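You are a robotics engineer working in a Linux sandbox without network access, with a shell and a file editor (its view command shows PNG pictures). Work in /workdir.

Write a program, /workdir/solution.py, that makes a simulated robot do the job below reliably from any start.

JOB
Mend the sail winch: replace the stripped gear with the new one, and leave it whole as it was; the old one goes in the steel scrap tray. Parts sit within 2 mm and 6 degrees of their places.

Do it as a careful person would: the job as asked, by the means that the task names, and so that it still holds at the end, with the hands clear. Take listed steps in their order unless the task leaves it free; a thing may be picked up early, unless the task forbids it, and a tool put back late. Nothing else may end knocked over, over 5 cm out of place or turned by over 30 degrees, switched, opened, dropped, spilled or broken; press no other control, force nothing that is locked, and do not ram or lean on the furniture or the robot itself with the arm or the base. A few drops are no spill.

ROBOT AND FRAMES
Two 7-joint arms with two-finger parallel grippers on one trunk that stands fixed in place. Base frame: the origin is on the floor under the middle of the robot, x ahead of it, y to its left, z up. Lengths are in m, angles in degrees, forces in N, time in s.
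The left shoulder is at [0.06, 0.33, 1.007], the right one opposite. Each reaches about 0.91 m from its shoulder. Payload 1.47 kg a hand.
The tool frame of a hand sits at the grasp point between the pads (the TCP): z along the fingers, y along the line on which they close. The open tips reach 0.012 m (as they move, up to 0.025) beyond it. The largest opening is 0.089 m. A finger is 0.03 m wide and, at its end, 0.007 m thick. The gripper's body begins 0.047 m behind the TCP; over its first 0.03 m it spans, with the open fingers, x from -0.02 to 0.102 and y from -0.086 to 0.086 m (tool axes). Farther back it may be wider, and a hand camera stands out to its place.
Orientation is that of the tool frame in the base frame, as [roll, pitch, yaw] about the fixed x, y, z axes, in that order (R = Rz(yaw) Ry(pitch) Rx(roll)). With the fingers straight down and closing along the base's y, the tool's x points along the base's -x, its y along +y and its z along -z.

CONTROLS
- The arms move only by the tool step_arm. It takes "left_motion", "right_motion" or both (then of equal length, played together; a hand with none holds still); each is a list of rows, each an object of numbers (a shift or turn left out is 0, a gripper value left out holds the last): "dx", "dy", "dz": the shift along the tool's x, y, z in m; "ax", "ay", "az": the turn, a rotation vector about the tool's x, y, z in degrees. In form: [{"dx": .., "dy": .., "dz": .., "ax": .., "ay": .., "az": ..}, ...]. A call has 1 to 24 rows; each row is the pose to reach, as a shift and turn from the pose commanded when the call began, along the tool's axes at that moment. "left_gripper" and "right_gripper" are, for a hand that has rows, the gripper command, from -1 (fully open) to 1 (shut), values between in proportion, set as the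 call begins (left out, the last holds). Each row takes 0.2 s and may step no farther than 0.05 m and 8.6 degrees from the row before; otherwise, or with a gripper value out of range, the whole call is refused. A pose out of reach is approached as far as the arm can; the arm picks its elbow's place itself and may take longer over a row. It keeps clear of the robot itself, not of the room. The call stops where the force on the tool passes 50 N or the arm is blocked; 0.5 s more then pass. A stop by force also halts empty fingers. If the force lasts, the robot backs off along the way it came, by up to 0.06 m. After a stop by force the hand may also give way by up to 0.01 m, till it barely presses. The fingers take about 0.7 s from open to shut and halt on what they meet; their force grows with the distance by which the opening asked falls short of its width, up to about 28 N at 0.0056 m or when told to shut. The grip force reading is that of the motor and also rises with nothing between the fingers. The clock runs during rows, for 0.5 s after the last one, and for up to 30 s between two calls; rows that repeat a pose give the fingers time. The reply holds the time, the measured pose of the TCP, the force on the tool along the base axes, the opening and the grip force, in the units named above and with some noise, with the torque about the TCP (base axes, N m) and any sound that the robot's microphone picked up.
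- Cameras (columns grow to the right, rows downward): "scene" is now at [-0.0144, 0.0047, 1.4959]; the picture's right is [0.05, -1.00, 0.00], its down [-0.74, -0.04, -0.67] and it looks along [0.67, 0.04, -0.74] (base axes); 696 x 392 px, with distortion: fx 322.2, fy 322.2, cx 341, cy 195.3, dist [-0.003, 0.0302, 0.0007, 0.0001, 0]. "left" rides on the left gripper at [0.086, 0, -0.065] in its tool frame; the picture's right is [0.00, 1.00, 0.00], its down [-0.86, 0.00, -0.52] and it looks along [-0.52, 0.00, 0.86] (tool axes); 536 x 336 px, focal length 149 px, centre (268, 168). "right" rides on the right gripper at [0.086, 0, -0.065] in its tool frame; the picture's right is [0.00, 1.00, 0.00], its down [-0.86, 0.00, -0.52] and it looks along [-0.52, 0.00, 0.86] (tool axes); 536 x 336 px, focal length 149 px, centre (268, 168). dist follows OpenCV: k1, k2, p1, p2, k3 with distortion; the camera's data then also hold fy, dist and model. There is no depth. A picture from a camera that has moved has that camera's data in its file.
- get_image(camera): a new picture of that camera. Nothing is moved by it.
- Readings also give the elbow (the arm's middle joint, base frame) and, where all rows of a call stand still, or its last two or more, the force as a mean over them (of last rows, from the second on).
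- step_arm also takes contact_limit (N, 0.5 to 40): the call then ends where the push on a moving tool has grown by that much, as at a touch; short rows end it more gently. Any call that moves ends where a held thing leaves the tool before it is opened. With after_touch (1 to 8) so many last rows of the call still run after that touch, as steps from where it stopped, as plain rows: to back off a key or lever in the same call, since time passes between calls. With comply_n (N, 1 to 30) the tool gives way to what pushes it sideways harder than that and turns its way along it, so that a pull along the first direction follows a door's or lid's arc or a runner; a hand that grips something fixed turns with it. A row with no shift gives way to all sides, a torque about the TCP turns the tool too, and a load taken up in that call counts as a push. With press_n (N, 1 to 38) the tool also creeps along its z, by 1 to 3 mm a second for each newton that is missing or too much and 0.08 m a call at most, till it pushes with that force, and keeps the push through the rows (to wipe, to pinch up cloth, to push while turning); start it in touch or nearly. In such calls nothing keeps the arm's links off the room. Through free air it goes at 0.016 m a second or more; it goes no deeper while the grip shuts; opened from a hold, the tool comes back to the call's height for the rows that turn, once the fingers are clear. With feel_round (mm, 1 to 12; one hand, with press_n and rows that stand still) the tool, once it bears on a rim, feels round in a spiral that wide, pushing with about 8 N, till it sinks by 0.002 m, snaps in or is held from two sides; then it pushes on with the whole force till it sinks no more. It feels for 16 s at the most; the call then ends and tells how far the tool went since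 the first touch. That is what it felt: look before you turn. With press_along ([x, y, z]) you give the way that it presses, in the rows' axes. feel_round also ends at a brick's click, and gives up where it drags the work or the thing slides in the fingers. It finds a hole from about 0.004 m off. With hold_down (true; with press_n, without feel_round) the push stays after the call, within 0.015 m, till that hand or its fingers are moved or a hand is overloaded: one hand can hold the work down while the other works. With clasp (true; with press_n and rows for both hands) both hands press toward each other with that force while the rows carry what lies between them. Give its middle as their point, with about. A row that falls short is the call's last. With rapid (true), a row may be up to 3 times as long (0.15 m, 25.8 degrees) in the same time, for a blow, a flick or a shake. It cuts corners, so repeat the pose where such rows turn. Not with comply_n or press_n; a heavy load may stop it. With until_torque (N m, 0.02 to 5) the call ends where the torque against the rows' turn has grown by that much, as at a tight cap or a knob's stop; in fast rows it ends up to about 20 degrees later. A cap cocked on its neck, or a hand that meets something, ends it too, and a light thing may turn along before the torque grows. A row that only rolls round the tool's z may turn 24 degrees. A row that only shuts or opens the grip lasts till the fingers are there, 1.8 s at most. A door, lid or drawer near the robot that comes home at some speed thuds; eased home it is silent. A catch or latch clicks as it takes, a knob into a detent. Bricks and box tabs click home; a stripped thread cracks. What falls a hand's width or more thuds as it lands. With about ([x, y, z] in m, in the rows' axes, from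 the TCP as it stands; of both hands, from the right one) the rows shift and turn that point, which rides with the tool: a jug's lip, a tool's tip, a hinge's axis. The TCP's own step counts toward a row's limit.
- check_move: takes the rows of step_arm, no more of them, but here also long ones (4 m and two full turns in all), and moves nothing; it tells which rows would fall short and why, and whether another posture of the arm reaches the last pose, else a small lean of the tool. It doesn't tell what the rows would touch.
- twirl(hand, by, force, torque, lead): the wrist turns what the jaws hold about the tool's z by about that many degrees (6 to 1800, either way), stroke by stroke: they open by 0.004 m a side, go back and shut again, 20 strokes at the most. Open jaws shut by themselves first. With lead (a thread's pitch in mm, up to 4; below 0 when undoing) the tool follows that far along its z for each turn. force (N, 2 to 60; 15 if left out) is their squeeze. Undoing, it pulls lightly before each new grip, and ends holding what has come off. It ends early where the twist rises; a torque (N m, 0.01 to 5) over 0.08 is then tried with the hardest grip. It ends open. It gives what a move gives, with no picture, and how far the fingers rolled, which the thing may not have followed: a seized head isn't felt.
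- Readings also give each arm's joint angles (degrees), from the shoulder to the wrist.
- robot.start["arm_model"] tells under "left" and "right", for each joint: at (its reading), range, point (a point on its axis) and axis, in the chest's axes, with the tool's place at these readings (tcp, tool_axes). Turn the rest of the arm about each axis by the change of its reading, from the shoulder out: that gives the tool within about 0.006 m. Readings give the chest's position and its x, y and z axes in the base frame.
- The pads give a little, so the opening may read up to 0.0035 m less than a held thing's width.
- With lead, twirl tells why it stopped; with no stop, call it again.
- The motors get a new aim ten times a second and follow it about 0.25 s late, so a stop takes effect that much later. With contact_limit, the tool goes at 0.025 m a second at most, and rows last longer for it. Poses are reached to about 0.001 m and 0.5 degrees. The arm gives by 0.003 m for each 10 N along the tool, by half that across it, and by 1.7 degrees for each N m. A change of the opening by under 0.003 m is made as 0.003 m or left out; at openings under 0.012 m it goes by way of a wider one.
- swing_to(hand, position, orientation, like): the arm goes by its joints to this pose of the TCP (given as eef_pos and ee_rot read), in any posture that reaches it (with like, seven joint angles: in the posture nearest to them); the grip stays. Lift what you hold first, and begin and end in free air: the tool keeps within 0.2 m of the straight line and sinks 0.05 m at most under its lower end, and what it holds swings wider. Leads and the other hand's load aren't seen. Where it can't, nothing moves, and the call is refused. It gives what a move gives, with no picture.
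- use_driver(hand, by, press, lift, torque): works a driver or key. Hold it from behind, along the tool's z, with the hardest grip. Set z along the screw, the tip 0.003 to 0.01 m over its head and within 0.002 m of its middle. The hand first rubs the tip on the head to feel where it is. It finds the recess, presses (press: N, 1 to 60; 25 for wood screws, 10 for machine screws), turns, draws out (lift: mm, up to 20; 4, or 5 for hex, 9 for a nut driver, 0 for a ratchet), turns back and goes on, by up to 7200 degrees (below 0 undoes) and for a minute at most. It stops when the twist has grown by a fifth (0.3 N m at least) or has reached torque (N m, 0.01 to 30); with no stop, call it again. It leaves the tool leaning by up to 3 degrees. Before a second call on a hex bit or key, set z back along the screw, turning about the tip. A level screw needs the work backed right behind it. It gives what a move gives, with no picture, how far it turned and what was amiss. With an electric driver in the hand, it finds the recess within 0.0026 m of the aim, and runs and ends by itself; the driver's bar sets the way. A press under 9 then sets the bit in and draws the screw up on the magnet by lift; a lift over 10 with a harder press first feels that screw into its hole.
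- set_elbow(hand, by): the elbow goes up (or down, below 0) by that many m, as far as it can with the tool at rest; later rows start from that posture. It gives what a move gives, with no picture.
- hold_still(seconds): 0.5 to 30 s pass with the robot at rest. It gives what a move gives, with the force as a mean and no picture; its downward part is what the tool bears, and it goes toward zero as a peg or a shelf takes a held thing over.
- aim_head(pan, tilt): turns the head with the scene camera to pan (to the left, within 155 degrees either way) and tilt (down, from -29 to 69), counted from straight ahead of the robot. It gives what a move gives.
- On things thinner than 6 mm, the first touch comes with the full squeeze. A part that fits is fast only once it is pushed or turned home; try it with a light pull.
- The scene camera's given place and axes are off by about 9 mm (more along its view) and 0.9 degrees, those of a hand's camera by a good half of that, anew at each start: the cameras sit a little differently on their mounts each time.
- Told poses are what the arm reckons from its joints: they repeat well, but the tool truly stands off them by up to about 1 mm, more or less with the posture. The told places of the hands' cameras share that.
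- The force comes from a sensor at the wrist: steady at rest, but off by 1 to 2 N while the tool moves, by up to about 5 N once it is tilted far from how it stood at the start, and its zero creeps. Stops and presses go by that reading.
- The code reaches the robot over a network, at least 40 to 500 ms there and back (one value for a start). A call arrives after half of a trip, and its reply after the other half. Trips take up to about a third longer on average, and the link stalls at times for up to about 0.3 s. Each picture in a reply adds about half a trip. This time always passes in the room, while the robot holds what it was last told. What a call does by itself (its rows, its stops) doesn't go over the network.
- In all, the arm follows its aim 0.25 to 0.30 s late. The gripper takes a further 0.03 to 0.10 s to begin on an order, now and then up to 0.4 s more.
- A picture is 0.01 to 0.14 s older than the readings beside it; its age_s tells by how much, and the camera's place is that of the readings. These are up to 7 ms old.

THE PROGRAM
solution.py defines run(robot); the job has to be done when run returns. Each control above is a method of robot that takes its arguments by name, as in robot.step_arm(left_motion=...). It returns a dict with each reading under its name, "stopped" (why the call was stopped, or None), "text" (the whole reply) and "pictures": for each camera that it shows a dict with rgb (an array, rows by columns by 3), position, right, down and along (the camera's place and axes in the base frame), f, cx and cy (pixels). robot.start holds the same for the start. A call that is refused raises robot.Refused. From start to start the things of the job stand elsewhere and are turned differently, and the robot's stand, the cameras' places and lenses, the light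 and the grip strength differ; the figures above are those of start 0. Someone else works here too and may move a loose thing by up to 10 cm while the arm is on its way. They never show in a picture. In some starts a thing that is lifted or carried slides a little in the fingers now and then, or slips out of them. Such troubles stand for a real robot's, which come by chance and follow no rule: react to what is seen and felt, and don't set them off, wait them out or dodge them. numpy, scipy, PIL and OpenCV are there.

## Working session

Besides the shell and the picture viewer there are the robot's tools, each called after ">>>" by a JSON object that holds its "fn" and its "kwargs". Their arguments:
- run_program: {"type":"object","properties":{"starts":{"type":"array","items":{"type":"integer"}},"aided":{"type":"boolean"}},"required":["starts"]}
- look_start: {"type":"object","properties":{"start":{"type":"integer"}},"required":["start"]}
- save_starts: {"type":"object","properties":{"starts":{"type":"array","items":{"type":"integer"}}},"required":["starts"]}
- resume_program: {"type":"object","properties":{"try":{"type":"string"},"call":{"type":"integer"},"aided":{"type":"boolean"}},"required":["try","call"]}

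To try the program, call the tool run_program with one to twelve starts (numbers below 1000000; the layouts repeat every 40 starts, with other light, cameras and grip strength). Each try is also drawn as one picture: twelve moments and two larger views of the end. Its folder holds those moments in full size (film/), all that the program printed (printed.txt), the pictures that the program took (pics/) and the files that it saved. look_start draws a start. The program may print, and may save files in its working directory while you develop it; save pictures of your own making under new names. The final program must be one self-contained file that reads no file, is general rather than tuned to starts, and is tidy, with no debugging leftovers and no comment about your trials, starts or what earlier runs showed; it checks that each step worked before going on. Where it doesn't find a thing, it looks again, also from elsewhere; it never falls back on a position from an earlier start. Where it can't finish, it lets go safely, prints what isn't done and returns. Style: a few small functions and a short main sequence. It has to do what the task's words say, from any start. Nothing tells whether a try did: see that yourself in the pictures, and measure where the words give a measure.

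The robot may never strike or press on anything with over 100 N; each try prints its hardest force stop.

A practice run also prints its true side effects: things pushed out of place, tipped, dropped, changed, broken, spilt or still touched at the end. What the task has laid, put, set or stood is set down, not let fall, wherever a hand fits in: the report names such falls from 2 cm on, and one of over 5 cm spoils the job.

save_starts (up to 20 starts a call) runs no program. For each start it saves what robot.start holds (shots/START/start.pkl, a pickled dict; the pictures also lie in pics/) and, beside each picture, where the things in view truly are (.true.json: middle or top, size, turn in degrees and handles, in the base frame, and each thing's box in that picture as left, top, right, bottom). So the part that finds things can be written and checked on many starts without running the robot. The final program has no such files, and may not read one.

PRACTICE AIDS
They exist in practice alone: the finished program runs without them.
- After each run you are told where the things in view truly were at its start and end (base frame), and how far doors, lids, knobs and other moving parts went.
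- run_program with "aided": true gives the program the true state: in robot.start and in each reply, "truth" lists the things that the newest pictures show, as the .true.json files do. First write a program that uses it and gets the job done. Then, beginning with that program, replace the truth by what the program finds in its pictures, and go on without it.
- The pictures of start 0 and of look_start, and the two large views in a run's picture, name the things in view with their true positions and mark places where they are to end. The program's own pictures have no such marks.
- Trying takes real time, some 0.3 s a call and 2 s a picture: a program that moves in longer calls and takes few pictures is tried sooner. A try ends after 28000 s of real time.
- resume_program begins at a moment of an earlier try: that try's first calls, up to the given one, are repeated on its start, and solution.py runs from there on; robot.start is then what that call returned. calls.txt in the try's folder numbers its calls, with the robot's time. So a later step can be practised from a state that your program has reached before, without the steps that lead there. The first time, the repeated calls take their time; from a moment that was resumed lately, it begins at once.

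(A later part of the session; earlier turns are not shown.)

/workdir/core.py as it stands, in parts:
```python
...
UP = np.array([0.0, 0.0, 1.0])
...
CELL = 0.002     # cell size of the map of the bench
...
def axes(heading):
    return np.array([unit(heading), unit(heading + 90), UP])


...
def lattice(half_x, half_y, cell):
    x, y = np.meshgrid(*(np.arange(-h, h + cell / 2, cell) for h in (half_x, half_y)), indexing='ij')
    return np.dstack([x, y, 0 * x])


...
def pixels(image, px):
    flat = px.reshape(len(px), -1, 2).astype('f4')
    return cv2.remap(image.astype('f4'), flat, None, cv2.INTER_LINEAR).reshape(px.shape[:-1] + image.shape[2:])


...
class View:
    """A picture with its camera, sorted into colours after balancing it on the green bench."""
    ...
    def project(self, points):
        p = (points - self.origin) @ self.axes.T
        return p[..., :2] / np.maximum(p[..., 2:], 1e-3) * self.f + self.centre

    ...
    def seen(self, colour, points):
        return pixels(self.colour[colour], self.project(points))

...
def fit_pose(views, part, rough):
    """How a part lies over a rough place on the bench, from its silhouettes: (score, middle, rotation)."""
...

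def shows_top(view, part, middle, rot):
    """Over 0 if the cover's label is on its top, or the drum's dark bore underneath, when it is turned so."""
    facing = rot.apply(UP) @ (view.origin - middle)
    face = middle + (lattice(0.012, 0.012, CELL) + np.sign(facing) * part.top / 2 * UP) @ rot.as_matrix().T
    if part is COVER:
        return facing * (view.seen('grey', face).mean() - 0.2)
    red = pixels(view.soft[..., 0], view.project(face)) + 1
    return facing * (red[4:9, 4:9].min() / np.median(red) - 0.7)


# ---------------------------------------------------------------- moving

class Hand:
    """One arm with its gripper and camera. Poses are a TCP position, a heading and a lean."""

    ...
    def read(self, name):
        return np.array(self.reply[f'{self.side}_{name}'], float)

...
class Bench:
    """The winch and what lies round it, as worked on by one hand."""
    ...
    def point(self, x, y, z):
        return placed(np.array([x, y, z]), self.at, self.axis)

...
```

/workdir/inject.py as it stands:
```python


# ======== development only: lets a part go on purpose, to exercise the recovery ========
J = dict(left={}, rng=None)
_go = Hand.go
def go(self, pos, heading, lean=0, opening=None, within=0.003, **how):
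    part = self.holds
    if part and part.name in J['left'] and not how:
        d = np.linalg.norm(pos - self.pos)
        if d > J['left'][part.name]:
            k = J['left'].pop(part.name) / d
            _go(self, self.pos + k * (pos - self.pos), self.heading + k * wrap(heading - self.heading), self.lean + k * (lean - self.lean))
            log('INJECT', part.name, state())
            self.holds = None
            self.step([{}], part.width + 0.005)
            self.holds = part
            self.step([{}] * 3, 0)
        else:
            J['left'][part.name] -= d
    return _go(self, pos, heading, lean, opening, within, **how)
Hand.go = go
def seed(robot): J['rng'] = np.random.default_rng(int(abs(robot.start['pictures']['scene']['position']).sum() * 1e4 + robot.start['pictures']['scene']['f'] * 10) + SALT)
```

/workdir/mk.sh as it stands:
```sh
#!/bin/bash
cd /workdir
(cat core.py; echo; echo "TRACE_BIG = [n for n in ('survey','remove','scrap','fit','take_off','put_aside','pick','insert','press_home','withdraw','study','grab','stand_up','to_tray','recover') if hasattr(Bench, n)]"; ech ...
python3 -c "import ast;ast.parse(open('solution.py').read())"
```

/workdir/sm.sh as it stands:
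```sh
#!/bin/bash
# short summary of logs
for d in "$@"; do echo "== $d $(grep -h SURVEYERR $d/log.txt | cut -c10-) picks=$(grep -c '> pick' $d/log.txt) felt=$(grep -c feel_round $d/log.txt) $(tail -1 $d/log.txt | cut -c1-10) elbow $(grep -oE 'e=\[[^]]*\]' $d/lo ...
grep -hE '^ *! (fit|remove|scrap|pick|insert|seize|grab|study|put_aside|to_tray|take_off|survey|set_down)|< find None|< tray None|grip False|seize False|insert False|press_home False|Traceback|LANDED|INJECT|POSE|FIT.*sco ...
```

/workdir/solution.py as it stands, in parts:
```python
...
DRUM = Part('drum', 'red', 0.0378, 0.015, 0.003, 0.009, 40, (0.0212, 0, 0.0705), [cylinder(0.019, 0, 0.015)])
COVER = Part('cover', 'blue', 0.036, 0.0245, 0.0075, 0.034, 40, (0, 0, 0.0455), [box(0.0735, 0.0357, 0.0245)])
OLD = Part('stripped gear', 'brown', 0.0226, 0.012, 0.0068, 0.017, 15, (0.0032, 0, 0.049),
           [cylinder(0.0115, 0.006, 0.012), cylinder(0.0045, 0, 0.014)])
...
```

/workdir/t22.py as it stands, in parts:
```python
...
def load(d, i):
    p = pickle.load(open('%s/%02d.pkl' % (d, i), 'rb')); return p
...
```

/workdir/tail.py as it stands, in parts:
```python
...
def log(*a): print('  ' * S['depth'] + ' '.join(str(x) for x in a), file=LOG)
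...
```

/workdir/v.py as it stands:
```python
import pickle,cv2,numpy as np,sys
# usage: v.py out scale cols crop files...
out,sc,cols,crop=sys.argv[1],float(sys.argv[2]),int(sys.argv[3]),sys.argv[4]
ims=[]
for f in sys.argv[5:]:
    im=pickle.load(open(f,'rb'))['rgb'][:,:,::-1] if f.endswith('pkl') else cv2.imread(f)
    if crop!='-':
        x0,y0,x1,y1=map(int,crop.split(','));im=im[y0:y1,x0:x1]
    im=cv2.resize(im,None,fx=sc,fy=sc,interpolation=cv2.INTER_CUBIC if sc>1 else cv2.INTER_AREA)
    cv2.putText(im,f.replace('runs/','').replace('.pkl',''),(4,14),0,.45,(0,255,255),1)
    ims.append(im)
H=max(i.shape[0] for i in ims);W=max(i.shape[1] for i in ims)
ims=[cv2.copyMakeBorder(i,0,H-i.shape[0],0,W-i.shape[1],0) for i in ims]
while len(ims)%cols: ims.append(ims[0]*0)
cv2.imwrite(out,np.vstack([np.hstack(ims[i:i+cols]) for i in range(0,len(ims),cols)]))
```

View /workdir/m.png

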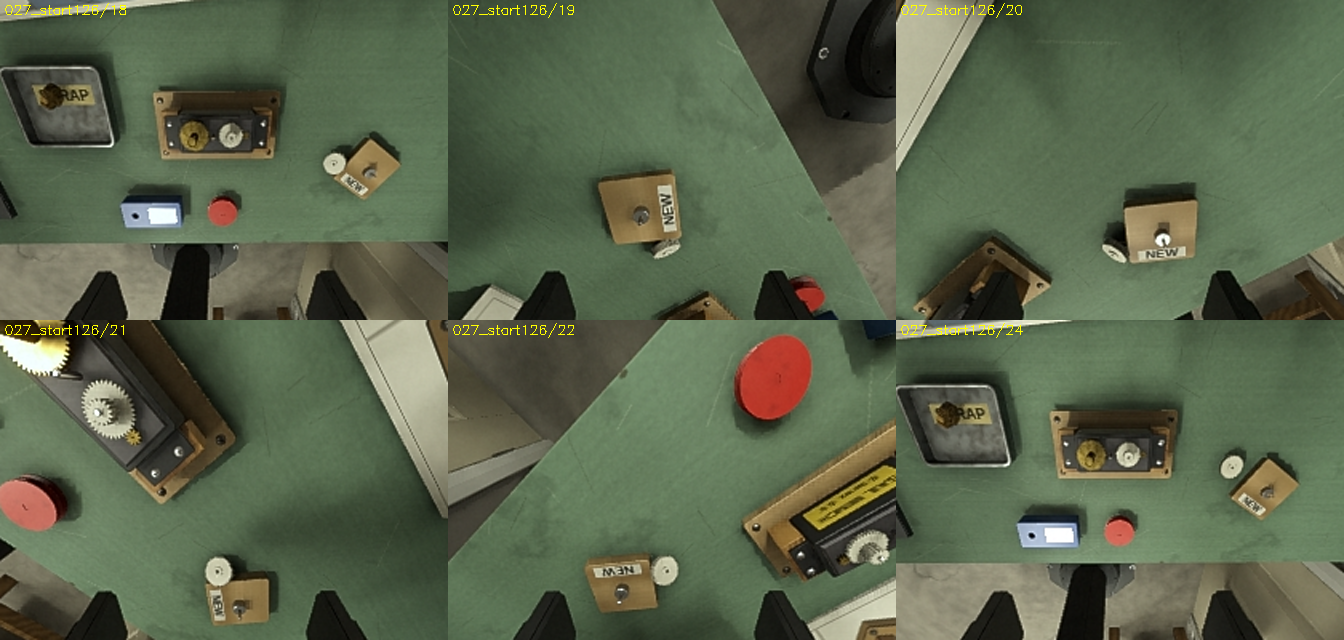

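```bash
cd /workdir && cat > x6.py <<'E'
SALT = 3
_main = run
def run(robot):
    seed(robot); rng = J['rng']
    part = (DRUM, COVER, DRUM, COVER, OLD)[rng.integers(5)]
    J['left'] = {part.name: rng.uniform(0.05, 0.12) if part is OLD else rng.uniform(0.04, 0.13)}
    _main(robot)
E
./mk.sh && cat inject.py x6.py >> solution.py && python3 -c "import solution"
```

```text
(no output)
```

>>> {"fn": "run_program", "kwargs": {"starts": [136,137,138,139,104,107,106,111], "aided": true}}

```text
start 136: the program ran to its end; ended at 307 s after 204 calls; force stops 0; side effects: none; picture: runs/028_start136/film.png
truly, at the start (base frame, m): new gear middle [0.572, -0.178, 0.767], turned -80.0 degrees; gear cover middle [0.655, -0.13, 0.798], turned -90.0 degrees; winch drum middle [0.655, -0.109, 0.818], turned -90.0 degrees; steel scrap tray top [0.675, 0.03, 0.744], turned -90.0 degrees; battery hatch middle [0.582, 0.209, 0.751], turned -90.0 degrees; crystal holder middle [0.695, 0.167, 0.761], turned -90.0 degrees; steel scrap tray middle [0.675, 0.03, 0.75], turned -90.0 degrees; crystal block middle [0.695, 0.167, 0.748], turned -90.0 degrees; radio module middle [0.69, 0.235, 0.754], turned -90.0 degrees; peg block middle [0.572, -0.178, 0.755], turned -80.0 degrees
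truly, at the end (base frame, m): new gear middle [0.655, -0.127, 0.796], turned -47.0 degrees; gear cover middle [0.655, -0.13, 0.798], turned -90.0 degrees; winch drum middle [0.655, -0.109, 0.818], turned -90.0 degrees; stripped gear middle [0.676, 0.032, 0.751], turned -79.0 degrees; steel scrap tray top [0.675, 0.03, 0.744], turned -90.0 degrees; peg block middle [0.571, -0.177, 0.755], turned -81.0 degrees; steel scrap tray middle [0.675, 0.03, 0.75], turned -90.0 degrees; leaflet middle [0.863, -0.148, 0.873], turned -95.0 degrees; crystal holder middle [0.695, 0.167, 0.761], turned -90.0 degrees; crystal block middle [0.695, 0.167, 0.748], turned -90.0 degrees; battery hatch middle [0.582, 0.209, 0.751], turned -90.0 degrees; radio module middle [0.69, 0.235, 0.754], turned -90.0 degrees

start 137: the program ran to its end; ended at 483 s after 256 calls; force stops 0; side effects: none; picture: runs/028_start137/film.png
truly, at the start (base frame, m): new gear middle [0.612, -0.137, 0.767], turned -107.0 degrees; gear cover middle [0.705, -0.08, 0.798], turned -90.0 degrees; winch drum middle [0.705, -0.059, 0.818], turned -90.0 degrees; steel scrap tray top [0.725, 0.08, 0.744], turned -90.0 degrees; peg block middle [0.612, -0.137, 0.755], turned -107.0 degrees; battery hatch middle [0.632, 0.259, 0.751], turned -90.0 degrees
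truly, at the end (base frame, m): new gear middle [0.612, -0.137, 0.767], turned -107.0 degrees; gear cover middle [0.705, -0.08, 0.798], turned -90.0 degrees; winch drum middle [0.595, -0.043, 0.747], turned 105.0 degrees; steel scrap tray top [0.725, 0.08, 0.744], turned -90.0 degrees; peg block middle [0.612, -0.137, 0.755], turned -107.0 degrees; steel scrap tray middle [0.725, 0.08, 0.75], turned -90.0 degrees; crystal holder middle [0.745, 0.217, 0.761], turned -90.0 degrees; leaflet middle [0.92, -0.147, 0.873], turned -89.0 degrees; battery hatch middle [0.632, 0.259, 0.751], turned -90.0 degrees; crystal block middle [0.745, 0.217, 0.748], turned -90.0 degrees; radio module middle [0.74, 0.285, 0.754], turned -90.0 degrees
Stopped: the drum does not stand. Not done: take off the drum, take off the cover, scrap the stripped gear, fit the new gear, refit the cover, refit the drum, check the tray.

start 138: the program ran to its end; ended at 330 s after 195 calls; force stops 0; side effects: none; picture: runs/028_start138/film.png
truly, at the start (base frame, m): new gear middle [0.557, -0.166, 0.767], turned -117.0 degrees; gear cover middle [0.655, -0.03, 0.798], turned -90.0 degrees; winch drum middle [0.655, -0.009, 0.818], turned -90.0 degrees; steel scrap tray top [0.729, 0.044, 0.744], turned -87.0 degrees; battery hatch middle [0.582, 0.309, 0.751], turned -90.0 degrees; peg block middle [0.557, -0.166, 0.755], turned -117.0 degrees; crystal holder middle [0.695, 0.267, 0.761], turned -90.0 degrees; crystal block middle [0.695, 0.267, 0.748], turned -90.0 degrees; steel scrap tray middle [0.729, 0.044, 0.75], turned -87.0 degrees; radio module middle [0.69, 0.335, 0.754], turned -90.0 degrees
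truly, at the end (base frame, m): new gear middle [0.655, -0.027, 0.796], turned -116.0 degrees; gear cover middle [0.655, -0.03, 0.798], turned -90.0 degrees; winch drum middle [0.655, -0.009, 0.818], turned 1.0 degrees; stripped gear middle [0.73, 0.046, 0.751], turned 13.0 degrees; steel scrap tray top [0.729, 0.044, 0.744], turned -87.0 degrees; steel scrap tray middle [0.729, 0.044, 0.75], turned -87.0 degrees; peg block middle [0.557, -0.167, 0.755], turned -117.0 degrees; leaflet middle [0.897, -0.002, 0.873], turned -90.0 degrees; crystal holder middle [0.695, 0.267, 0.761], turned -90.0 degrees; crystal block middle [0.695, 0.267, 0.748], turned -90.0 degrees; battery hatch middle [0.582, 0.309, 0.751], turned -90.0 degrees; radio module middle [0.69, 0.335, 0.754], turned -90.0 degrees

start 139: the program ran to its end; ended at 282 s after 171 calls; force stops 0; side effects: sw gear old was dropped, not set down; picture: runs/028_start139/film.png
truly, at the start (base frame, m): new gear middle [0.726, 0.204, 0.767], turned -70.0 degrees; gear cover middle [0.626, 0.3, 0.798], turned -45.0 degrees; winch drum middle [0.611, 0.315, 0.818], turned -45.0 degrees; steel scrap tray top [0.574, 0.218, 0.744], turned 77.0 degrees; battery hatch middle [0.335, 0.489, 0.751], turned -45.0 degrees; crystal holder middle [0.444, 0.539, 0.761], turned -45.0 degrees; crystal block middle [0.444, 0.539, 0.748], turned -45.0 degrees; radio module middle [0.393, 0.583, 0.754], turned -45.0 degrees; cream radio set middle [0.28, 0.711, 0.787], turned -45.0 degrees; steel scrap tray middle [0.574, 0.218, 0.75], turned 77.0 degrees
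truly, at the end (base frame, m): gear cover middle [0.626, 0.3, 0.798], turned -45.0 degrees; winch drum middle [0.611, 0.315, 0.818], turned -44.0 degrees; stripped gear middle [0.588, 0.24, 0.752], turned -45.0 degrees; steel scrap tray top [0.574, 0.218, 0.744], turned 77.0 degrees; steel scrap tray middle [0.574, 0.218, 0.75], turned 77.0 degrees; peg block middle [0.725, 0.204, 0.755], turned -70.0 degrees; leaflet middle [0.795, 0.456, 0.873], turned -46.0 degrees; door middle [0.475, -0.546, 0.999], turned to 0.0 degrees (shut 0.0, open 100.0); crystal holder middle [0.444, 0.539, 0.761], turned -45.0 degrees; crystal block middle [0.444, 0.539, 0.748], turned -45.0 degrees; battery hatch middle [0.335, 0.489, 0.751], turned -45.0 degrees; radio module middle [0.393, 0.583, 0.754], turned -45.0 degrees
truly, parts that move: door turns from 0 (shut) to 100 (open) degrees: 0 at the start, 0 to 0 on the way, 0 at the end

start 104: the program ran to its end; ended at 307 s after 167 calls; force stops 0; side effects: none; picture: runs/028_start104/film.png
truly, at the start (base frame, m): new gear middle [0.753, 0.236, 0.767], turned -39.0 degrees; gear cover middle [0.661, 0.336, 0.798], turned -45.0 degrees; winch drum middle [0.646, 0.351, 0.818], turned -45.0 degrees; steel scrap tray top [0.605, 0.251, 0.744], turned -70.0 degrees; battery hatch middle [0.37, 0.524, 0.751], turned -45.0 degrees; crystal holder middle [0.479, 0.574, 0.761], turned -45.0 degrees; crystal block middle [0.479, 0.574, 0.748], turned -45.0 degrees; radio module middle [0.428, 0.619, 0.754], turned -45.0 degrees; steel scrap tray middle [0.605, 0.251, 0.75], turned -70.0 degrees; cream radio set middle [0.315, 0.746, 0.787], turned -45.0 degrees
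truly, at the end (base frame, m): new gear middle [0.753, 0.236, 0.767], turned -39.0 degrees; gear cover middle [0.689, 0.163, 0.752], turned -45.0 degrees; winch drum middle [0.526, 0.342, 0.747], turned -44.0 degrees; stripped gear middle [0.644, 0.286, 0.747], turned -118.0 degrees; steel scrap tray top [0.605, 0.251, 0.744], turned -70.0 degrees; steel scrap tray middle [0.605, 0.251, 0.75], turned -70.0 degrees; peg block middle [0.753, 0.236, 0.755], turned -39.0 degrees; leaflet middle [0.879, 0.425, 0.873], turned -48.0 degrees; door middle [0.511, -0.511, 0.999], turned to 0.0 degrees (shut 0.0, open 100.0); crystal holder middle [0.479, 0.574, 0.761], turned -45.0 degrees; crystal block middle [0.479, 0.574, 0.748], turned -45.0 degrees; battery hatch middle [0.37, 0.524, 0.751], turned -45.0 degrees; radio module middle [0.428, 0.619, 0.754], turned -45.0 degrees; door lever middle [0.306, -0.715, 1.021], turned to -0.0 degrees (shut 0.0, open 40.0)
truly, parts that move: door turns from 0 (shut) to 100 (open) degrees: 0 at the start, 0 to 0 on the way, 0 at the end; door lever turns from 0 (shut) to 40 (open) degrees: -0 at the start, -0 to -0 on the way, -0 at the end
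Stopped: the stripped gear is not in the tray. Not done: scrap the stripped gear, fit the new gear, refit the cover, refit the drum, check the tray.

start 107: the program ran to its end; ended at 816 s after 499 calls; force stops 0; side effects: none; picture: runs/028_start107/film.png
truly, at the start (base frame, m): new gear middle [0.781, 0.115, 0.767], turned -81.0 degrees; gear cover middle [0.697, 0.23, 0.798], turned -45.0 degrees; winch drum middle [0.682, 0.245, 0.818], turned -45.0 degrees; steel scrap tray top [0.602, 0.191, 0.744], turned 106.0 degrees; crystal holder middle [0.515, 0.468, 0.761], turned -45.0 degrees; radio module middle [0.463, 0.513, 0.754], turned -45.0 degrees; battery hatch middle [0.405, 0.418, 0.751], turned -45.0 degrees; crystal block middle [0.515, 0.468, 0.748], turned -45.0 degrees; cream radio set middle [0.351, 0.64, 0.787], turned -45.0 degrees; leaflet middle [0.489, 0.778, 0.873], turned -45.0 degrees; leaflet middle [0.8, 0.377, 0.873], turned -44.0 degrees; steel scrap tray middle [0.602, 0.191, 0.75], turned 106.0 degrees
truly, at the end (base frame, m): gear cover middle [0.697, 0.23, 0.798], turned -45.0 degrees; winch drum middle [0.682, 0.245, 0.818], turned 111.0 degrees; stripped gear middle [0.602, 0.192, 0.751], turned -105.0 degrees; steel scrap tray top [0.602, 0.192, 0.744], turned 106.0 degrees; steel scrap tray middle [0.602, 0.192, 0.75], turned 106.0 degrees; leaflet middle [0.8, 0.377, 0.873], turned -44.0 degrees; peg block middle [0.782, 0.116, 0.755], turned -81.0 degrees; crystal holder middle [0.515, 0.468, 0.761], turned -45.0 degrees; crystal block middle [0.515, 0.468, 0.748], turned -45.0 degrees; battery hatch middle [0.405, 0.418, 0.751], turned -45.0 degrees; door middle [0.546, -0.617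, 0.999], turned to 0.0 degrees (shut 0.0, open 100.0); radio module middle [0.463, 0.513, 0.754], turned -45.0 degrees
truly, parts that move: door turns from 0 (shut) to 100 (open) degrees: 0 at the start, 0 to 0 on the way, 0 at the end

start 106: the program ran to its end; ended at 316 s after 203 calls; force stops 0; side effects: none; picture: runs/028_start106/film.png
truly, at the start (base frame, m): new gear middle [0.701, -0.411, 0.767], turned -66.0 degrees; gear cover middle [0.705, -0.23, 0.798], turned -90.0 degrees; winch drum middle [0.705, -0.209, 0.818], turned -90.0 degrees; steel scrap tray top [0.725, -0.07, 0.744], turned -90.0 degrees; battery hatch middle [0.632, 0.109, 0.751], turned -90.0 degrees
truly, at the end (base frame, m): new gear middle [0.705, -0.227, 0.796], turned -68.0 degrees; gear cover middle [0.705, -0.23, 0.798], turned -90.0 degrees; winch drum middle [0.705, -0.209, 0.818], turned -5.0 degrees; stripped gear middle [0.724, -0.068, 0.751], turned -60.0 degrees; steel scrap tray top [0.725, -0.07, 0.744], turned -90.0 degrees; steel scrap tray middle [0.725, -0.07, 0.75], turned -90.0 degrees; peg block middle [0.7, -0.41, 0.755], turned -66.0 degrees; leaflet middle [0.913, -0.318, 0.873], turned -98.0 degrees; crystal holder middle [0.745, 0.067, 0.761], turned -90.0 degrees; crystal block middle [0.745, 0.067, 0.748], turned -90.0 degrees; battery hatch middle [0.632, 0.109, 0.751], turned -90.0 degrees; radio module middle [0.74, 0.135, 0.754], turned -90.0 degrees

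start 111: the program ran to its end; ended at 314 s after 202 calls; force stops 0; side effects: none; picture: runs/028_start111/film.png
truly, at the start (base frame, m): new gear middle [0.715, 0.127, 0.767], turned -52.0 degrees; gear cover middle [0.626, 0.301, 0.798], turned -45.0 degrees; winch drum middle [0.611, 0.315, 0.818], turned -45.0 degrees; steel scrap tray top [0.593, 0.202, 0.744], turned 104.0 degrees; crystal holder middle [0.444, 0.539, 0.761], turned -45.0 degrees; leaflet middle [0.722, 0.486, 0.873], turned -44.0 degrees; crystal block middle [0.444, 0.539, 0.748], turned -45.0 degrees; battery hatch middle [0.334, 0.489, 0.751], turned -45.0 degrees; radio module middle [0.392, 0.583, 0.754], turned -45.0 degrees; steel scrap tray middle [0.593, 0.202, 0.75], turned 104.0 degrees; peg block middle [0.715, 0.127, 0.755], turned -52.0 degrees; cream radio set middle [0.28, 0.711, 0.787], turned -45.0 degrees
truly, at the end (base frame, m): gear cover middle [0.626, 0.301, 0.798], turned -45.0 degrees; winch drum middle [0.611, 0.315, 0.818], turned 31.0 degrees; stripped gear middle [0.593, 0.204, 0.751], turned -90.0 degrees; steel scrap tray top [0.593, 0.202, 0.744], turned 104.0 degrees; steel scrap tray middle [0.593, 0.202, 0.75], turned 104.0 degrees; leaflet middle [0.722, 0.486, 0.873], turned -44.0 degrees; peg block middle [0.714, 0.127, 0.755], turned -52.0 degrees; door middle [0.475, -0.546, 0.999], turned to 0.0 degrees (shut 0.0, open 100.0); crystal holder middle [0.444, 0.539, 0.761], turned -45.0 degrees; crystal block middle [0.444, 0.539, 0.748], turned -45.0 degrees; battery hatch middle [0.334, 0.489, 0.751], turned -45.0 degrees; radio module middle [0.392, 0.583, 0.754], turned -45.0 degrees
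truly, parts that move: door turns from 0 (shut) to 100 (open) degrees: 0 at the start, 0 to 0 on the way, 0 at the end
```

```bash
cd /workdir; N=24 ./sm.sh runs/028_start*; grep -c "out of reach" runs/028_start*/log.txt | grep -v ':0'
```

```text
== runs/028_start104  [-0.1  0.2 -0.1] -0.08 picks=4 felt=0 END t=306  elbow 0.36 0.45
 INJECT stripped gear t=142 p=[ -7.8 47.7 125.3]
 ! to_tray slip t=145 p=[ -8.1 48. 125.7]
 LANDED stripped gear 10 ([-23.0, 47.0, 7.0], 'tilt', 180, 'yaw', -73)
 < find None 
 ! pick Mishap('the stripped gear is hemmed in') t=179 p=[-23.1 43.6 70.2]
 < find None 
 ! pick Mishap('the stripped gear is not gripped') t=234 p=[-23.7 45.9 59. ]
 ! pick Mishap('the stripped gear is hemmed in') t=258 p=[-23. 43.3 70.6]
 < find None 
 ! pick Mishap('the stripped gear is hemmed in') t=303 p=[-23.7 44. 70.1]
! scrap Trouble('the stripped gear is not in the tray') t=303 p=[-23.7 44. 70.1]
Stopped: the stripped gear is not in the tray. Not done: scrap the stripped gear, fit the new gear, refit the cover, refit the drum, check the tray.
== runs/028_start106  [ 0.3  1.5 -1.7] -0.16 picks=3 felt=0 END t=316  elbow -0.35 -0.15
 INJECT drum t=61 p=[ 12.7 65. 125. ]
 ! put_aside slip t=64 p=[ 12.8 64.8 125.2]
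 LANDED drum 8 ([15.0, 64.0, 9.0], 'tilt', 0, 'yaw', -19)
 POSE [16. 65. 8.] tilt 3 ('true', [15.0, 64.0, 9.0], 0)
== runs/028_start107  [-0.1  0.9 -0.3] -0.10 picks=3 felt=0 END t=816  elbow 0.04 0.4
 ! put_aside slip t=58 p=[-89.8 103.9 125.2]
 LANDED drum 8 ([-96.0, 102.0, 19.0], 'tilt', 90, 'yaw', 17)
 POSE [-96. 103. 19.] tilt 88 ('true', [-96.0, 102.0, 19.0], 90)
 POSE [153. 57. 9.] tilt 176 ('true', [153.0, 57.0, 7.0], 180)
 POSE [-79. 104. 19.] tilt 89 ('true', [-78.0, 104.0, 19.0], 90)
 POSE [154. 62. 9.] tilt 176 ('true', [153.0, 62.0, 7.0], 180)
 ! set_down slip t=306 p=[-78.5 123.2 26.2]
 LANDED drum 29 ([-103.0, 86.0, 7.0], 'tilt', 180, 'yaw', 84)
 POSE [-103. 86. 9.] tilt 176 ('true', [-103.0, 86.0, 7.0], 180)
 POSE [166. 87. 9.] tilt 4 ('true', [166.0, 86.0, 7.0], 0)
 INJECT cover t=426 p=[-58.7 65.9 124.6]
 ! put_aside slip t=429 p=[-58.7 66. 124.5]
 LANDED cover 41 ([-41.0, 115.0, 12.0], 'tilt', 180, 'yaw', -108)
 POSE [-41. 115. 15.] tilt 170 ('true', [-41.0, 115.0, 12.0], 180)
 ! grab slip t=477 p=[-40.6 115.9 125.6]
 LANDED cover 47 ([-44.0, 116.0, 12.0], 'tilt', 180, 'yaw', -96)
 POSE [-44. 116. 14.] tilt 178 ('true', [-44.0, 116.0, 12.0], 180)
 POSE [-121. 116. 19.] tilt 97 ('true', [-121.0, 116.0, 18.0], 90)
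 POSE [186. 23. 14.] tilt 2 ('true', [186.0, 23.0, 12.0], 0)
 < seize False t=682 p=[-136.4 22. 77. ]
== runs/028_start111  [-0.1  0.5 -0.3] -0.10 picks=3 felt=2 END t=314  elbow 0.28 0.42
 INJECT drum t=61 p=[ 58.2 72.6 124.3]
 ! put_aside slip t=64 p=[ 57.9 72.6 124.4]
 LANDED drum 8 ([61.0, 71.0, 7.0], 'tilt', 0, 'yaw', 0)
 POSE [62. 71. 9.] tilt 5 ('true', [61.0, 71.0, 7.0], 0)
== runs/028_start136  [-0.  -0.3 -0.3] -0.01 picks=3 felt=1 END t=307  elbow -0.35 -0.1
 INJECT cover t=86 p=[-84.4 18.7 125. ]
 ! put_aside slip t=89 p=[-84.7 18.2 125.3]
 LANDED cover 9 ([-192.0, -32.0, 12.0], 'tilt', 0, 'yaw', -103)
 POSE [-192. -32. 14.] tilt 2 ('true', [-192.0, -32.0, 12.0], 0)
== runs/028_start137  [ 0.8 -0.7  0. ] 0.31 picks=0 felt=0 END t=483  elbow -0.27 -0.08
 INJECT drum t=66 p=[ 29. 37.4 126.4]
 ! put_aside slip t=69 p=[ 29.2 37.4 126.3]
 LANDED drum 8 ([29.0, 93.0, 7.0], 'tilt', 180, 'yaw', 0)
 POSE [30. 92. 9.] tilt 176 ('true', [29.0, 93.0, 7.0], 180)
 POSE [111. 93. 19.] tilt 87 ('true', [110.0, 93.0, 19.0], 90)
 POSE [ 34. 109. 9.] tilt 176 ('true', [34.0, 110.0, 7.0], 180)
 POSE [115. 95. 19.] tilt 87 ('true', [114.0, 95.0, 19.0], 90)
 POSE [ 38. 114. 9.] tilt 176 ('true', [37.0, 115.0, 7.0], 180)
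 POSE [118. 95. 19.] tilt 87 ('true', [117.0, 95.0, 19.0], 90)
! remove Trouble('the drum does not stand') t=479 p=[ 29.2 128.9 124.8]
Stopped: the drum does not stand. Not done: take off the drum, take off the cover, scrap the stripped gear, fit the new gear, refit the cover, refit the drum, check the tray.
== runs/028_start138  [-0.6  0.6 -0.3] -0.09 picks=3 felt=1 END t=330  elbow -0.28 -0.14
 INJECT drum t=61 p=[ 4.2 77.2 125.6]
 ! put_aside slip t=64 p=[ 4.4 77. 125.1]
 LANDED drum 8 ([8.0, 67.0, 7.0], 'tilt', 0, 'yaw', -1)
 POSE [ 8. 68. 8.] tilt 3 ('true', [8.0, 67.0, 7.0], 0)
== runs/028_start139  [-0.5  0.9 -0.3] -0.15 picks=3 felt=2 END t=282  elbow 0.34 0.43
 INJECT stripped gear t=124 p=[-17. 76. 123.7]
 ! to_tray slip t=127 p=[-16.6 75.9 124.5]
 LANDED stripped gear 10 ([-15.0, 68.0, 12.0], 'tilt', 40, 'yaw', 0)
```

```bash
cd /workdir && grep -hE "FIT drum" runs/028_start137/log.txt runs/028_start107/log.txt | tr -s ' '; cat > t24.py <<'E'
import pickle, sys, glob, re, numpy as np
from core import *
np.set_printoptions(precision=2, suppress=True, linewidth=200)
rows = []
for d in sys.argv[1:]:
    L = open(d + '/log.txt').read()
    for m in list(re.finditer(r'FIT drum at \[ *(\S+) +(\S+) +\S+\] score (\S+) views to (\d+)', L))[:3]:
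        n = int(m[4]); ps = [pickle.load(open('%s/%02d.pkl' % (d, i), 'rb')) for i in range(n - 3, n + 1)]
        p = ps[0]; b = Bench(None, p['at']); b.axis = p['axis']
        vs = [View(q, q['mount']) for q in ps]
        s, mid, rot = fit_pose(vs, DRUM, b.point(float(m[1]) / 1000, float(m[2]) / 1000, 0))
        print(d, n, '%.2f' % s, rot.apply(UP) @ axes(b.axis).T, np.array([shows_top(v, DRUM, mid, rot) for v in vs]) * 100, np.array([rot.apply(UP) @ (v.origin - mid) / np.linalg.norm(v.origin - mid) for v in vs]))
        row = []
        for q, v in zip(ps, vs):
            x, y = v.project(mid).astype(int)
            im = np.pad(q['rgb'], ((40, 40), (40, 40), (0, 0)))[y + 8:y + 72, x + 8:x + 72, ::-1]
            row.append(cv2.resize(im, None, fx=2.5, fy=2.5, interpolation=cv2.INTER_CUBIC))
        rows.append(np.hstack(row))
if len(rows) % 2: rows.append(rows[0] * 0)
cv2.imwrite('m.png', np.vstack([np.hstack(rows[i:i + 2]) for i in range(0, len(rows), 2)]))
E
python3 t24.py runs/028_start137 runs/028_start107 runs/028_start106 runs/028_start111
```

```text
 FIT drum at [30. 96. 0.] score 0.97 views to 13
 FIT drum at [120. 95. 0.] score 0.98 views to 18
 FIT drum at [ 35. 114. 0.] score 0.97 views to 23
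 FIT drum at [123. 96. 0.] score 0.98 views to 28
 FIT drum at [ 39. 119. 0.] score 0.97 views to 33
 FIT drum at [125. 95. 0.] score 0.98 views to 38
 FIT drum at [-98. 107. 0.] score 0.99 views to 13
 FIT drum at [155. 58. 0.] score 0.97 views to 18
 FIT drum at [-79. 115. 0.] score 0.97 views to 23
 FIT drum at [155. 62. 0.] score 0.97 views to 28
 FIT drum at [-102. 86. 0.] score 0.97 views to 34
 FIT drum at [167. 87. 0.] score 0.97 views to 39
runs/028_start137 13 0.97 [ 0.07  0.   -1.  ] [4.35 6.9  3.64 1.52] [-0.89 -0.88 -0.83 -0.84]
runs/028_start137 18 0.98 [-0.46  0.89  0.05] [ 1.68 -1.38 -1.39  2.63] [ 0.37 -0.38 -0.3   0.44]
runs/028_start137 23 0.97 [-0.04 -0.06 -1.  ] [5.05 6.84 4.38 2.28] [-0.85 -0.83 -0.87 -0.89]
runs/028_start107 13 0.99 [-0.33  0.94  0.03] [ 2.67  1.6  -1.32 -1.4 ] [ 0.46  0.41 -0.37 -0.32]
runs/028_start107 18 0.97 [-0.07  0.04 -1.  ] [2.55 6.08 8.79 5.4 ] [-0.83 -0.81 -0.86 -0.88]
runs/028_start107 23 0.97 [0.55 0.84 0.01] [ 2.08 -0.37 -0.67  0.76] [ 0.58 -0.06 -0.51  0.15]
runs/028_start106 13 0.97 [0.04 0.04 1.  ] [5.14 5.44 5.21 6.03] [0.84 0.82 0.86 0.87]
runs/028_start111 13 0.97 [-0.01  0.09  1.  ] [6.3  5.75 5.06 5.94] [0.89 0.86 0.81 0.84]
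```

View /workdir/m.png

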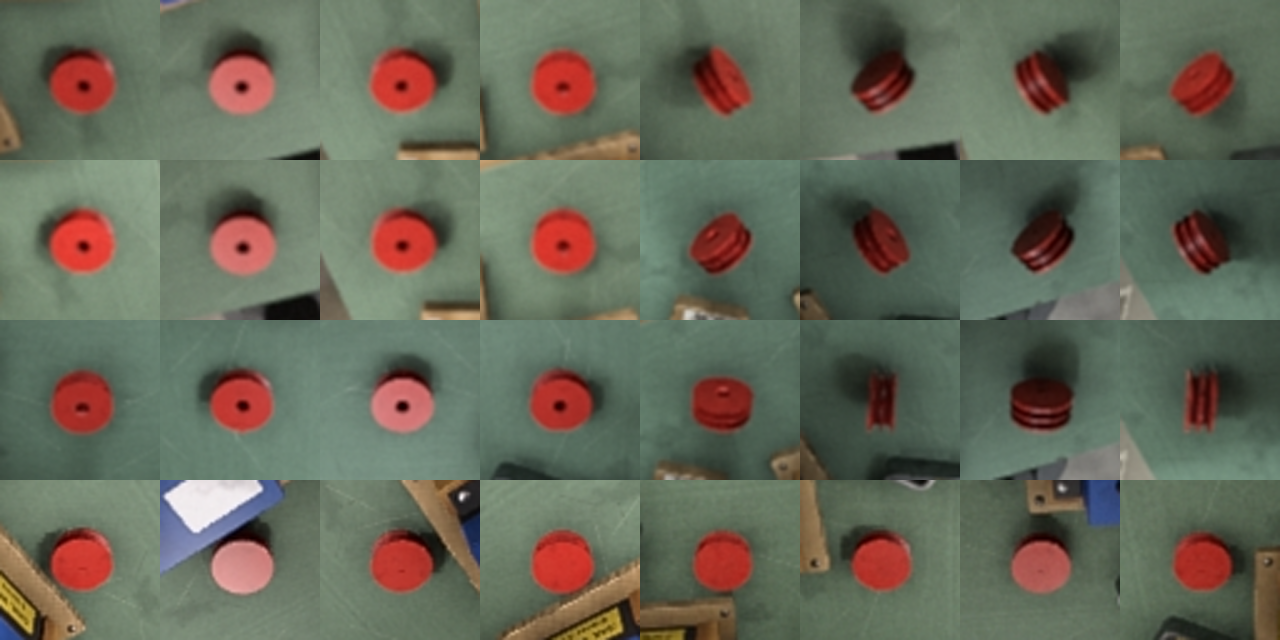

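```bash
cd /workdir && cat > t25.py <<'E'
import pickle, sys, glob, re, os, numpy as np
from core import *
np.set_printoptions(precision=2, suppress=True, linewidth=200)
cache = pickle.load(open('t25.pkl', 'rb')) if os.path.exists('t25.pkl') else {}
for d in sorted(glob.glob('runs/02[2-9]_start*') + glob.glob('runs/03*_start*')):
    L = open(d + '/log.txt').read()
    for m in re.finditer(r'FIT drum at \[ *(\S+) +(\S+) +\S+\] score (\S+) views to (\d+)', L):
        n = int(m[4]); ps = [pickle.load(open('%s/%02d.pkl' % (d, i), 'rb')) for i in range(n - 3, n + 1)]
        p = ps[0]; b = Bench(None, p['at']); b.axis = p['axis']
        vs = [View(q, q['mount']) for q in ps]
        if (d, n) not in cache: cache[d, n] = fit_pose(vs, DRUM, b.point(float(m[1]) / 1000, float(m[2]) / 1000, 0))
        s, middle, rot = cache[d, n]
        F, A, B = [], [], []
        for view in vs:
            facing = rot.apply(UP) @ (view.origin - middle)
            face = middle + (lattice(0.012, 0.012, CELL) + np.sign(facing) * DRUM.top / 2 * UP) @ rot.as_matrix().T
            red = pixels(view.soft[..., 0], view.project(face)) + 1
            F.append(facing / np.linalg.norm(view.origin - middle)); A.append(np.ptp(red[4:9, 4:9]) / (np.median(red))); B.append(np.ptp(red[4:9, 4:9]) / (np.median(red) + 60))
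        F, A, B = map(np.array, (F, A, B))
        print(d[5:], n, 'upz %.1f' % rot.apply(UP)[2], F, A, '%.2f' % (F @ (0.3 - A)), B, '%.2f' % (F @ (0.2 - B)))
pickle.dump(cache, open('t25.pkl', 'wb'))
E
python3 t25.py
```

```text
022_start82 13 upz 1.0 [0.85 0.84 0.84 0.86] [0.08 0.06 0.04 0.05] 0.82 [0.06 0.04 0.03 0.04] 0.53
022_start84 13 upz 1.0 [0.81 0.85 0.87 0.83] [0.04 0.08 0.03 0.02] 0.86 [0.03 0.06 0.02 0.02] 0.56
027_start126 46 upz 1.0 [0.85 0.82 0.84 0.87] [0.04 0.06 0.06 0.05] 0.83 [0.03 0.05 0.05 0.04] 0.53
028_start106 13 upz 1.0 [0.84 0.82 0.86 0.87] [0.06 0.04 0.07 0.02] 0.86 [0.04 0.03 0.05 0.01] 0.56
028_start107 13 upz 0.0 [ 0.46  0.41 -0.37 -0.32] [0.25 0.31 0.25 0.23] -0.02 [0.16 0.19 0.1  0.1 ] -0.05
028_start107 18 upz -1.0 [-0.83 -0.81 -0.86 -0.88] [0.45 0.59 0.65 0.54] 0.88 [0.33 0.45 0.51 0.4 ] 0.75
028_start107 23 upz 0.0 [ 0.58 -0.06 -0.51  0.15] [0.35 0.19 0.35 0.16] 0.02 [0.23 0.1  0.16 0.1 ] -0.03
028_start107 28 upz -1.0 [-0.83 -0.81 -0.85 -0.87] [0.42 0.62 0.65 0.51] 0.84 [0.32 0.46 0.51 0.38] 0.73
028_start107 34 upz -1.0 [-0.86 -0.83 -0.85 -0.88] [0.49 0.66 0.72 0.61] 1.09 [0.35 0.47 0.52 0.43] 0.83
028_start107 39 upz 1.0 [0.87 0.82 0.82 0.87] [0.02 0.05 0.06 0.05] 0.86 [0.02 0.04 0.05 0.03] 0.56
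028_start111 13 upz 1.0 [0.89 0.86 0.81 0.84] [0.04 0.04 0.06 0.04] 0.87 [0.03 0.03 0.04 0.03] 0.57
028_start137 13 upz -1.0 [-0.89 -0.88 -0.83 -0.84] [0.49 0.58 0.47 0.38] 0.62 [0.37 0.45 0.36 0.29] 0.58
028_start137 18 upz 0.1 [ 0.37 -0.38 -0.3   0.44] [0.14 0.26 0.18 0.06] 0.12 [0.1  0.11 0.09 0.04] 0.04
028_start137 23 upz -1.0 [-0.85 -0.83 -0.87 -0.89] [0.52 0.62 0.49 0.39] 0.69 [0.41 0.48 0.38 0.3 ] 0.66
028_start137 28 upz 0.1 [ 0.37 -0.38 -0.3   0.44] [0.12 0.19 0.23 0.13] 0.08 [0.09 0.08 0.1  0.09] 0.02
028_start137 33 upz -1.0 [-0.89 -0.88 -0.83 -0.84] [0.49 0.62 0.55 0.41] 0.74 [0.36 0.49 0.42 0.31] 0.68
028_start137 38 upz 0.1 [ 0.37 -0.38 -0.3   0.44] [0.11 0.23 0.23 0.05] 0.13 [0.08 0.1  0.11 0.04] 0.06
028_start138 13 upz 1.0 [0.86 0.84 0.84 0.87] [0.04 0.04 0.06 0.03] 0.88 [0.03 0.03 0.04 0.02] 0.58
```

```bash
cd /workdir && python3 - <<'E'
s = open('core.py').read()
i = s.index("def shows_top("); j = s.index("# ---------------------------------------------------------------- moving")
s = s[:i] + '''def shows_top(view, part, middle, rot):
    """Over 0 if the cover's label is on its top, or the drum's bore underneath, when it is turned so."""
    up = rot.apply(UP)
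    facing = up @ (view.origin - middle)
    face = middle + (lattice(0.012, 0.012, CELL) + np.sign(facing) * part.top / 2 * UP) @ rot.as_matrix().T
    if part is COVER:
        return facing * (view.seen('grey', face).mean() - 0.2)
    if abs(up[2]) < 0.4:   # a drum on its rim hides its bore, but one half turned over faces away from the robot
        return up[:2] @ middle[:2]
    red = pixels(view.soft[..., 0], view.project(face)) + 1
    return facing * (0.22 - np.ptp(red[4:9, 4:9]) / np.median(red))


''' + s[j:]
open('core.py', 'w').write(s)
E
grep -A70 "LANDED" runs/028_start104/log.txt | cut -c1-150 | tr -s ' ' | grep -vE "feel_top|take_off" | head -48;  d=runs/028_start104; python3 v.py m.png 1.6 3 130,30,410,230 $d/10.pkl $d/11.pkl $d/12.pkl $d/13.pkl $d/14.pkl $d/16.pkl
```

```text
 LANDED stripped gear 10 ([-23.0, 47.0, 7.0], 'tilt', 180, 'yaw', -73)
 < tray ([0.6043 0.251 0.7439], False) 
 > pick (stripped gear)
 look 11
 < find ([0.6454 0.2891 0.7359], 0) 
 err [ 1.3 -3.2 -4.1] -62.0 tilt 180
 < plan ([0.6454 0.2891 0.7682], 194.9213, 0) 
 look 12
 < find ([0.6468 0.2877 0.7359], 0) 
 err [-0.7 -3.2 -4.1] -62.0 tilt 180
 < plan ([0.6468 0.2877 0.7682], 194.9213, 0) 
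 look 13
 < find None 
 look 14
 < find ([0.6454 0.2891 0.7359], 0) 
 err [ 1.3 -3.2 -4.1] -62.0 tilt 180
 < plan ([0.6454 0.2891 0.7682], 194.9213, 0) 
 look 15
 < find ([0.6468 0.2877 0.7359], 0) 
 err [-0.7 -3.2 -4.1] -62.0 tilt 180
 < plan ([0.6468 0.2877 0.7682], 194.9213, 0) 
 . {'contact_limit': 4} touch t=179 p=[-23.1 43.6 70.2] h=60.0 l=0.2 w=0.0360 F=[-0.5 -0.2 -0.3] e=[0.4 1.2]
 ! pick Mishap('the stripped gear is hemmed in') t=179 p=[-23.1 43.6 70.2] h=60.0 l=0.2 w=0.0360 F=[-0.5 -0.2 -0.3] e=[0.4 1.2]
 look 16
 < tray ([0.6043 0.251 0.7439], False) 
 > pick (stripped gear)
 look 17
 < find ([0.6454 0.2891 0.7359], 0) 
 err [ 1.3 -3.2 -4.1] -62.0 tilt 180
 < plan ([0.6454 0.2891 0.7682], 194.9213, 0) 
 look 18
 < find ([0.6468 0.2877 0.7359], 0) 
 err [-0.7 -3.2 -4.1] -62.0 tilt 180
 < plan ([0.6468 0.2877 0.7682], 194.9213, 0) 
 look 19
 < find None 
 look 20
 < find ([0.6454 0.2891 0.7359], 0) 
 err [ 1.3 -3.2 -4.1] -62.0 tilt 180
 < plan ([0.6454 0.2891 0.7682], 194.9213, 0) 
 look 21
 < find ([0.6468 0.2877 0.7359], 0) 
 err [-0.7 -3.2 -4.1] -62.0 tilt 180
 < plan ([0.6468 0.2877 0.7682], 194.9213, 0) 
 look 22
 < find None 
 look 23
 < find ([0.6439 0.2905 0.7359], 0) 
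```

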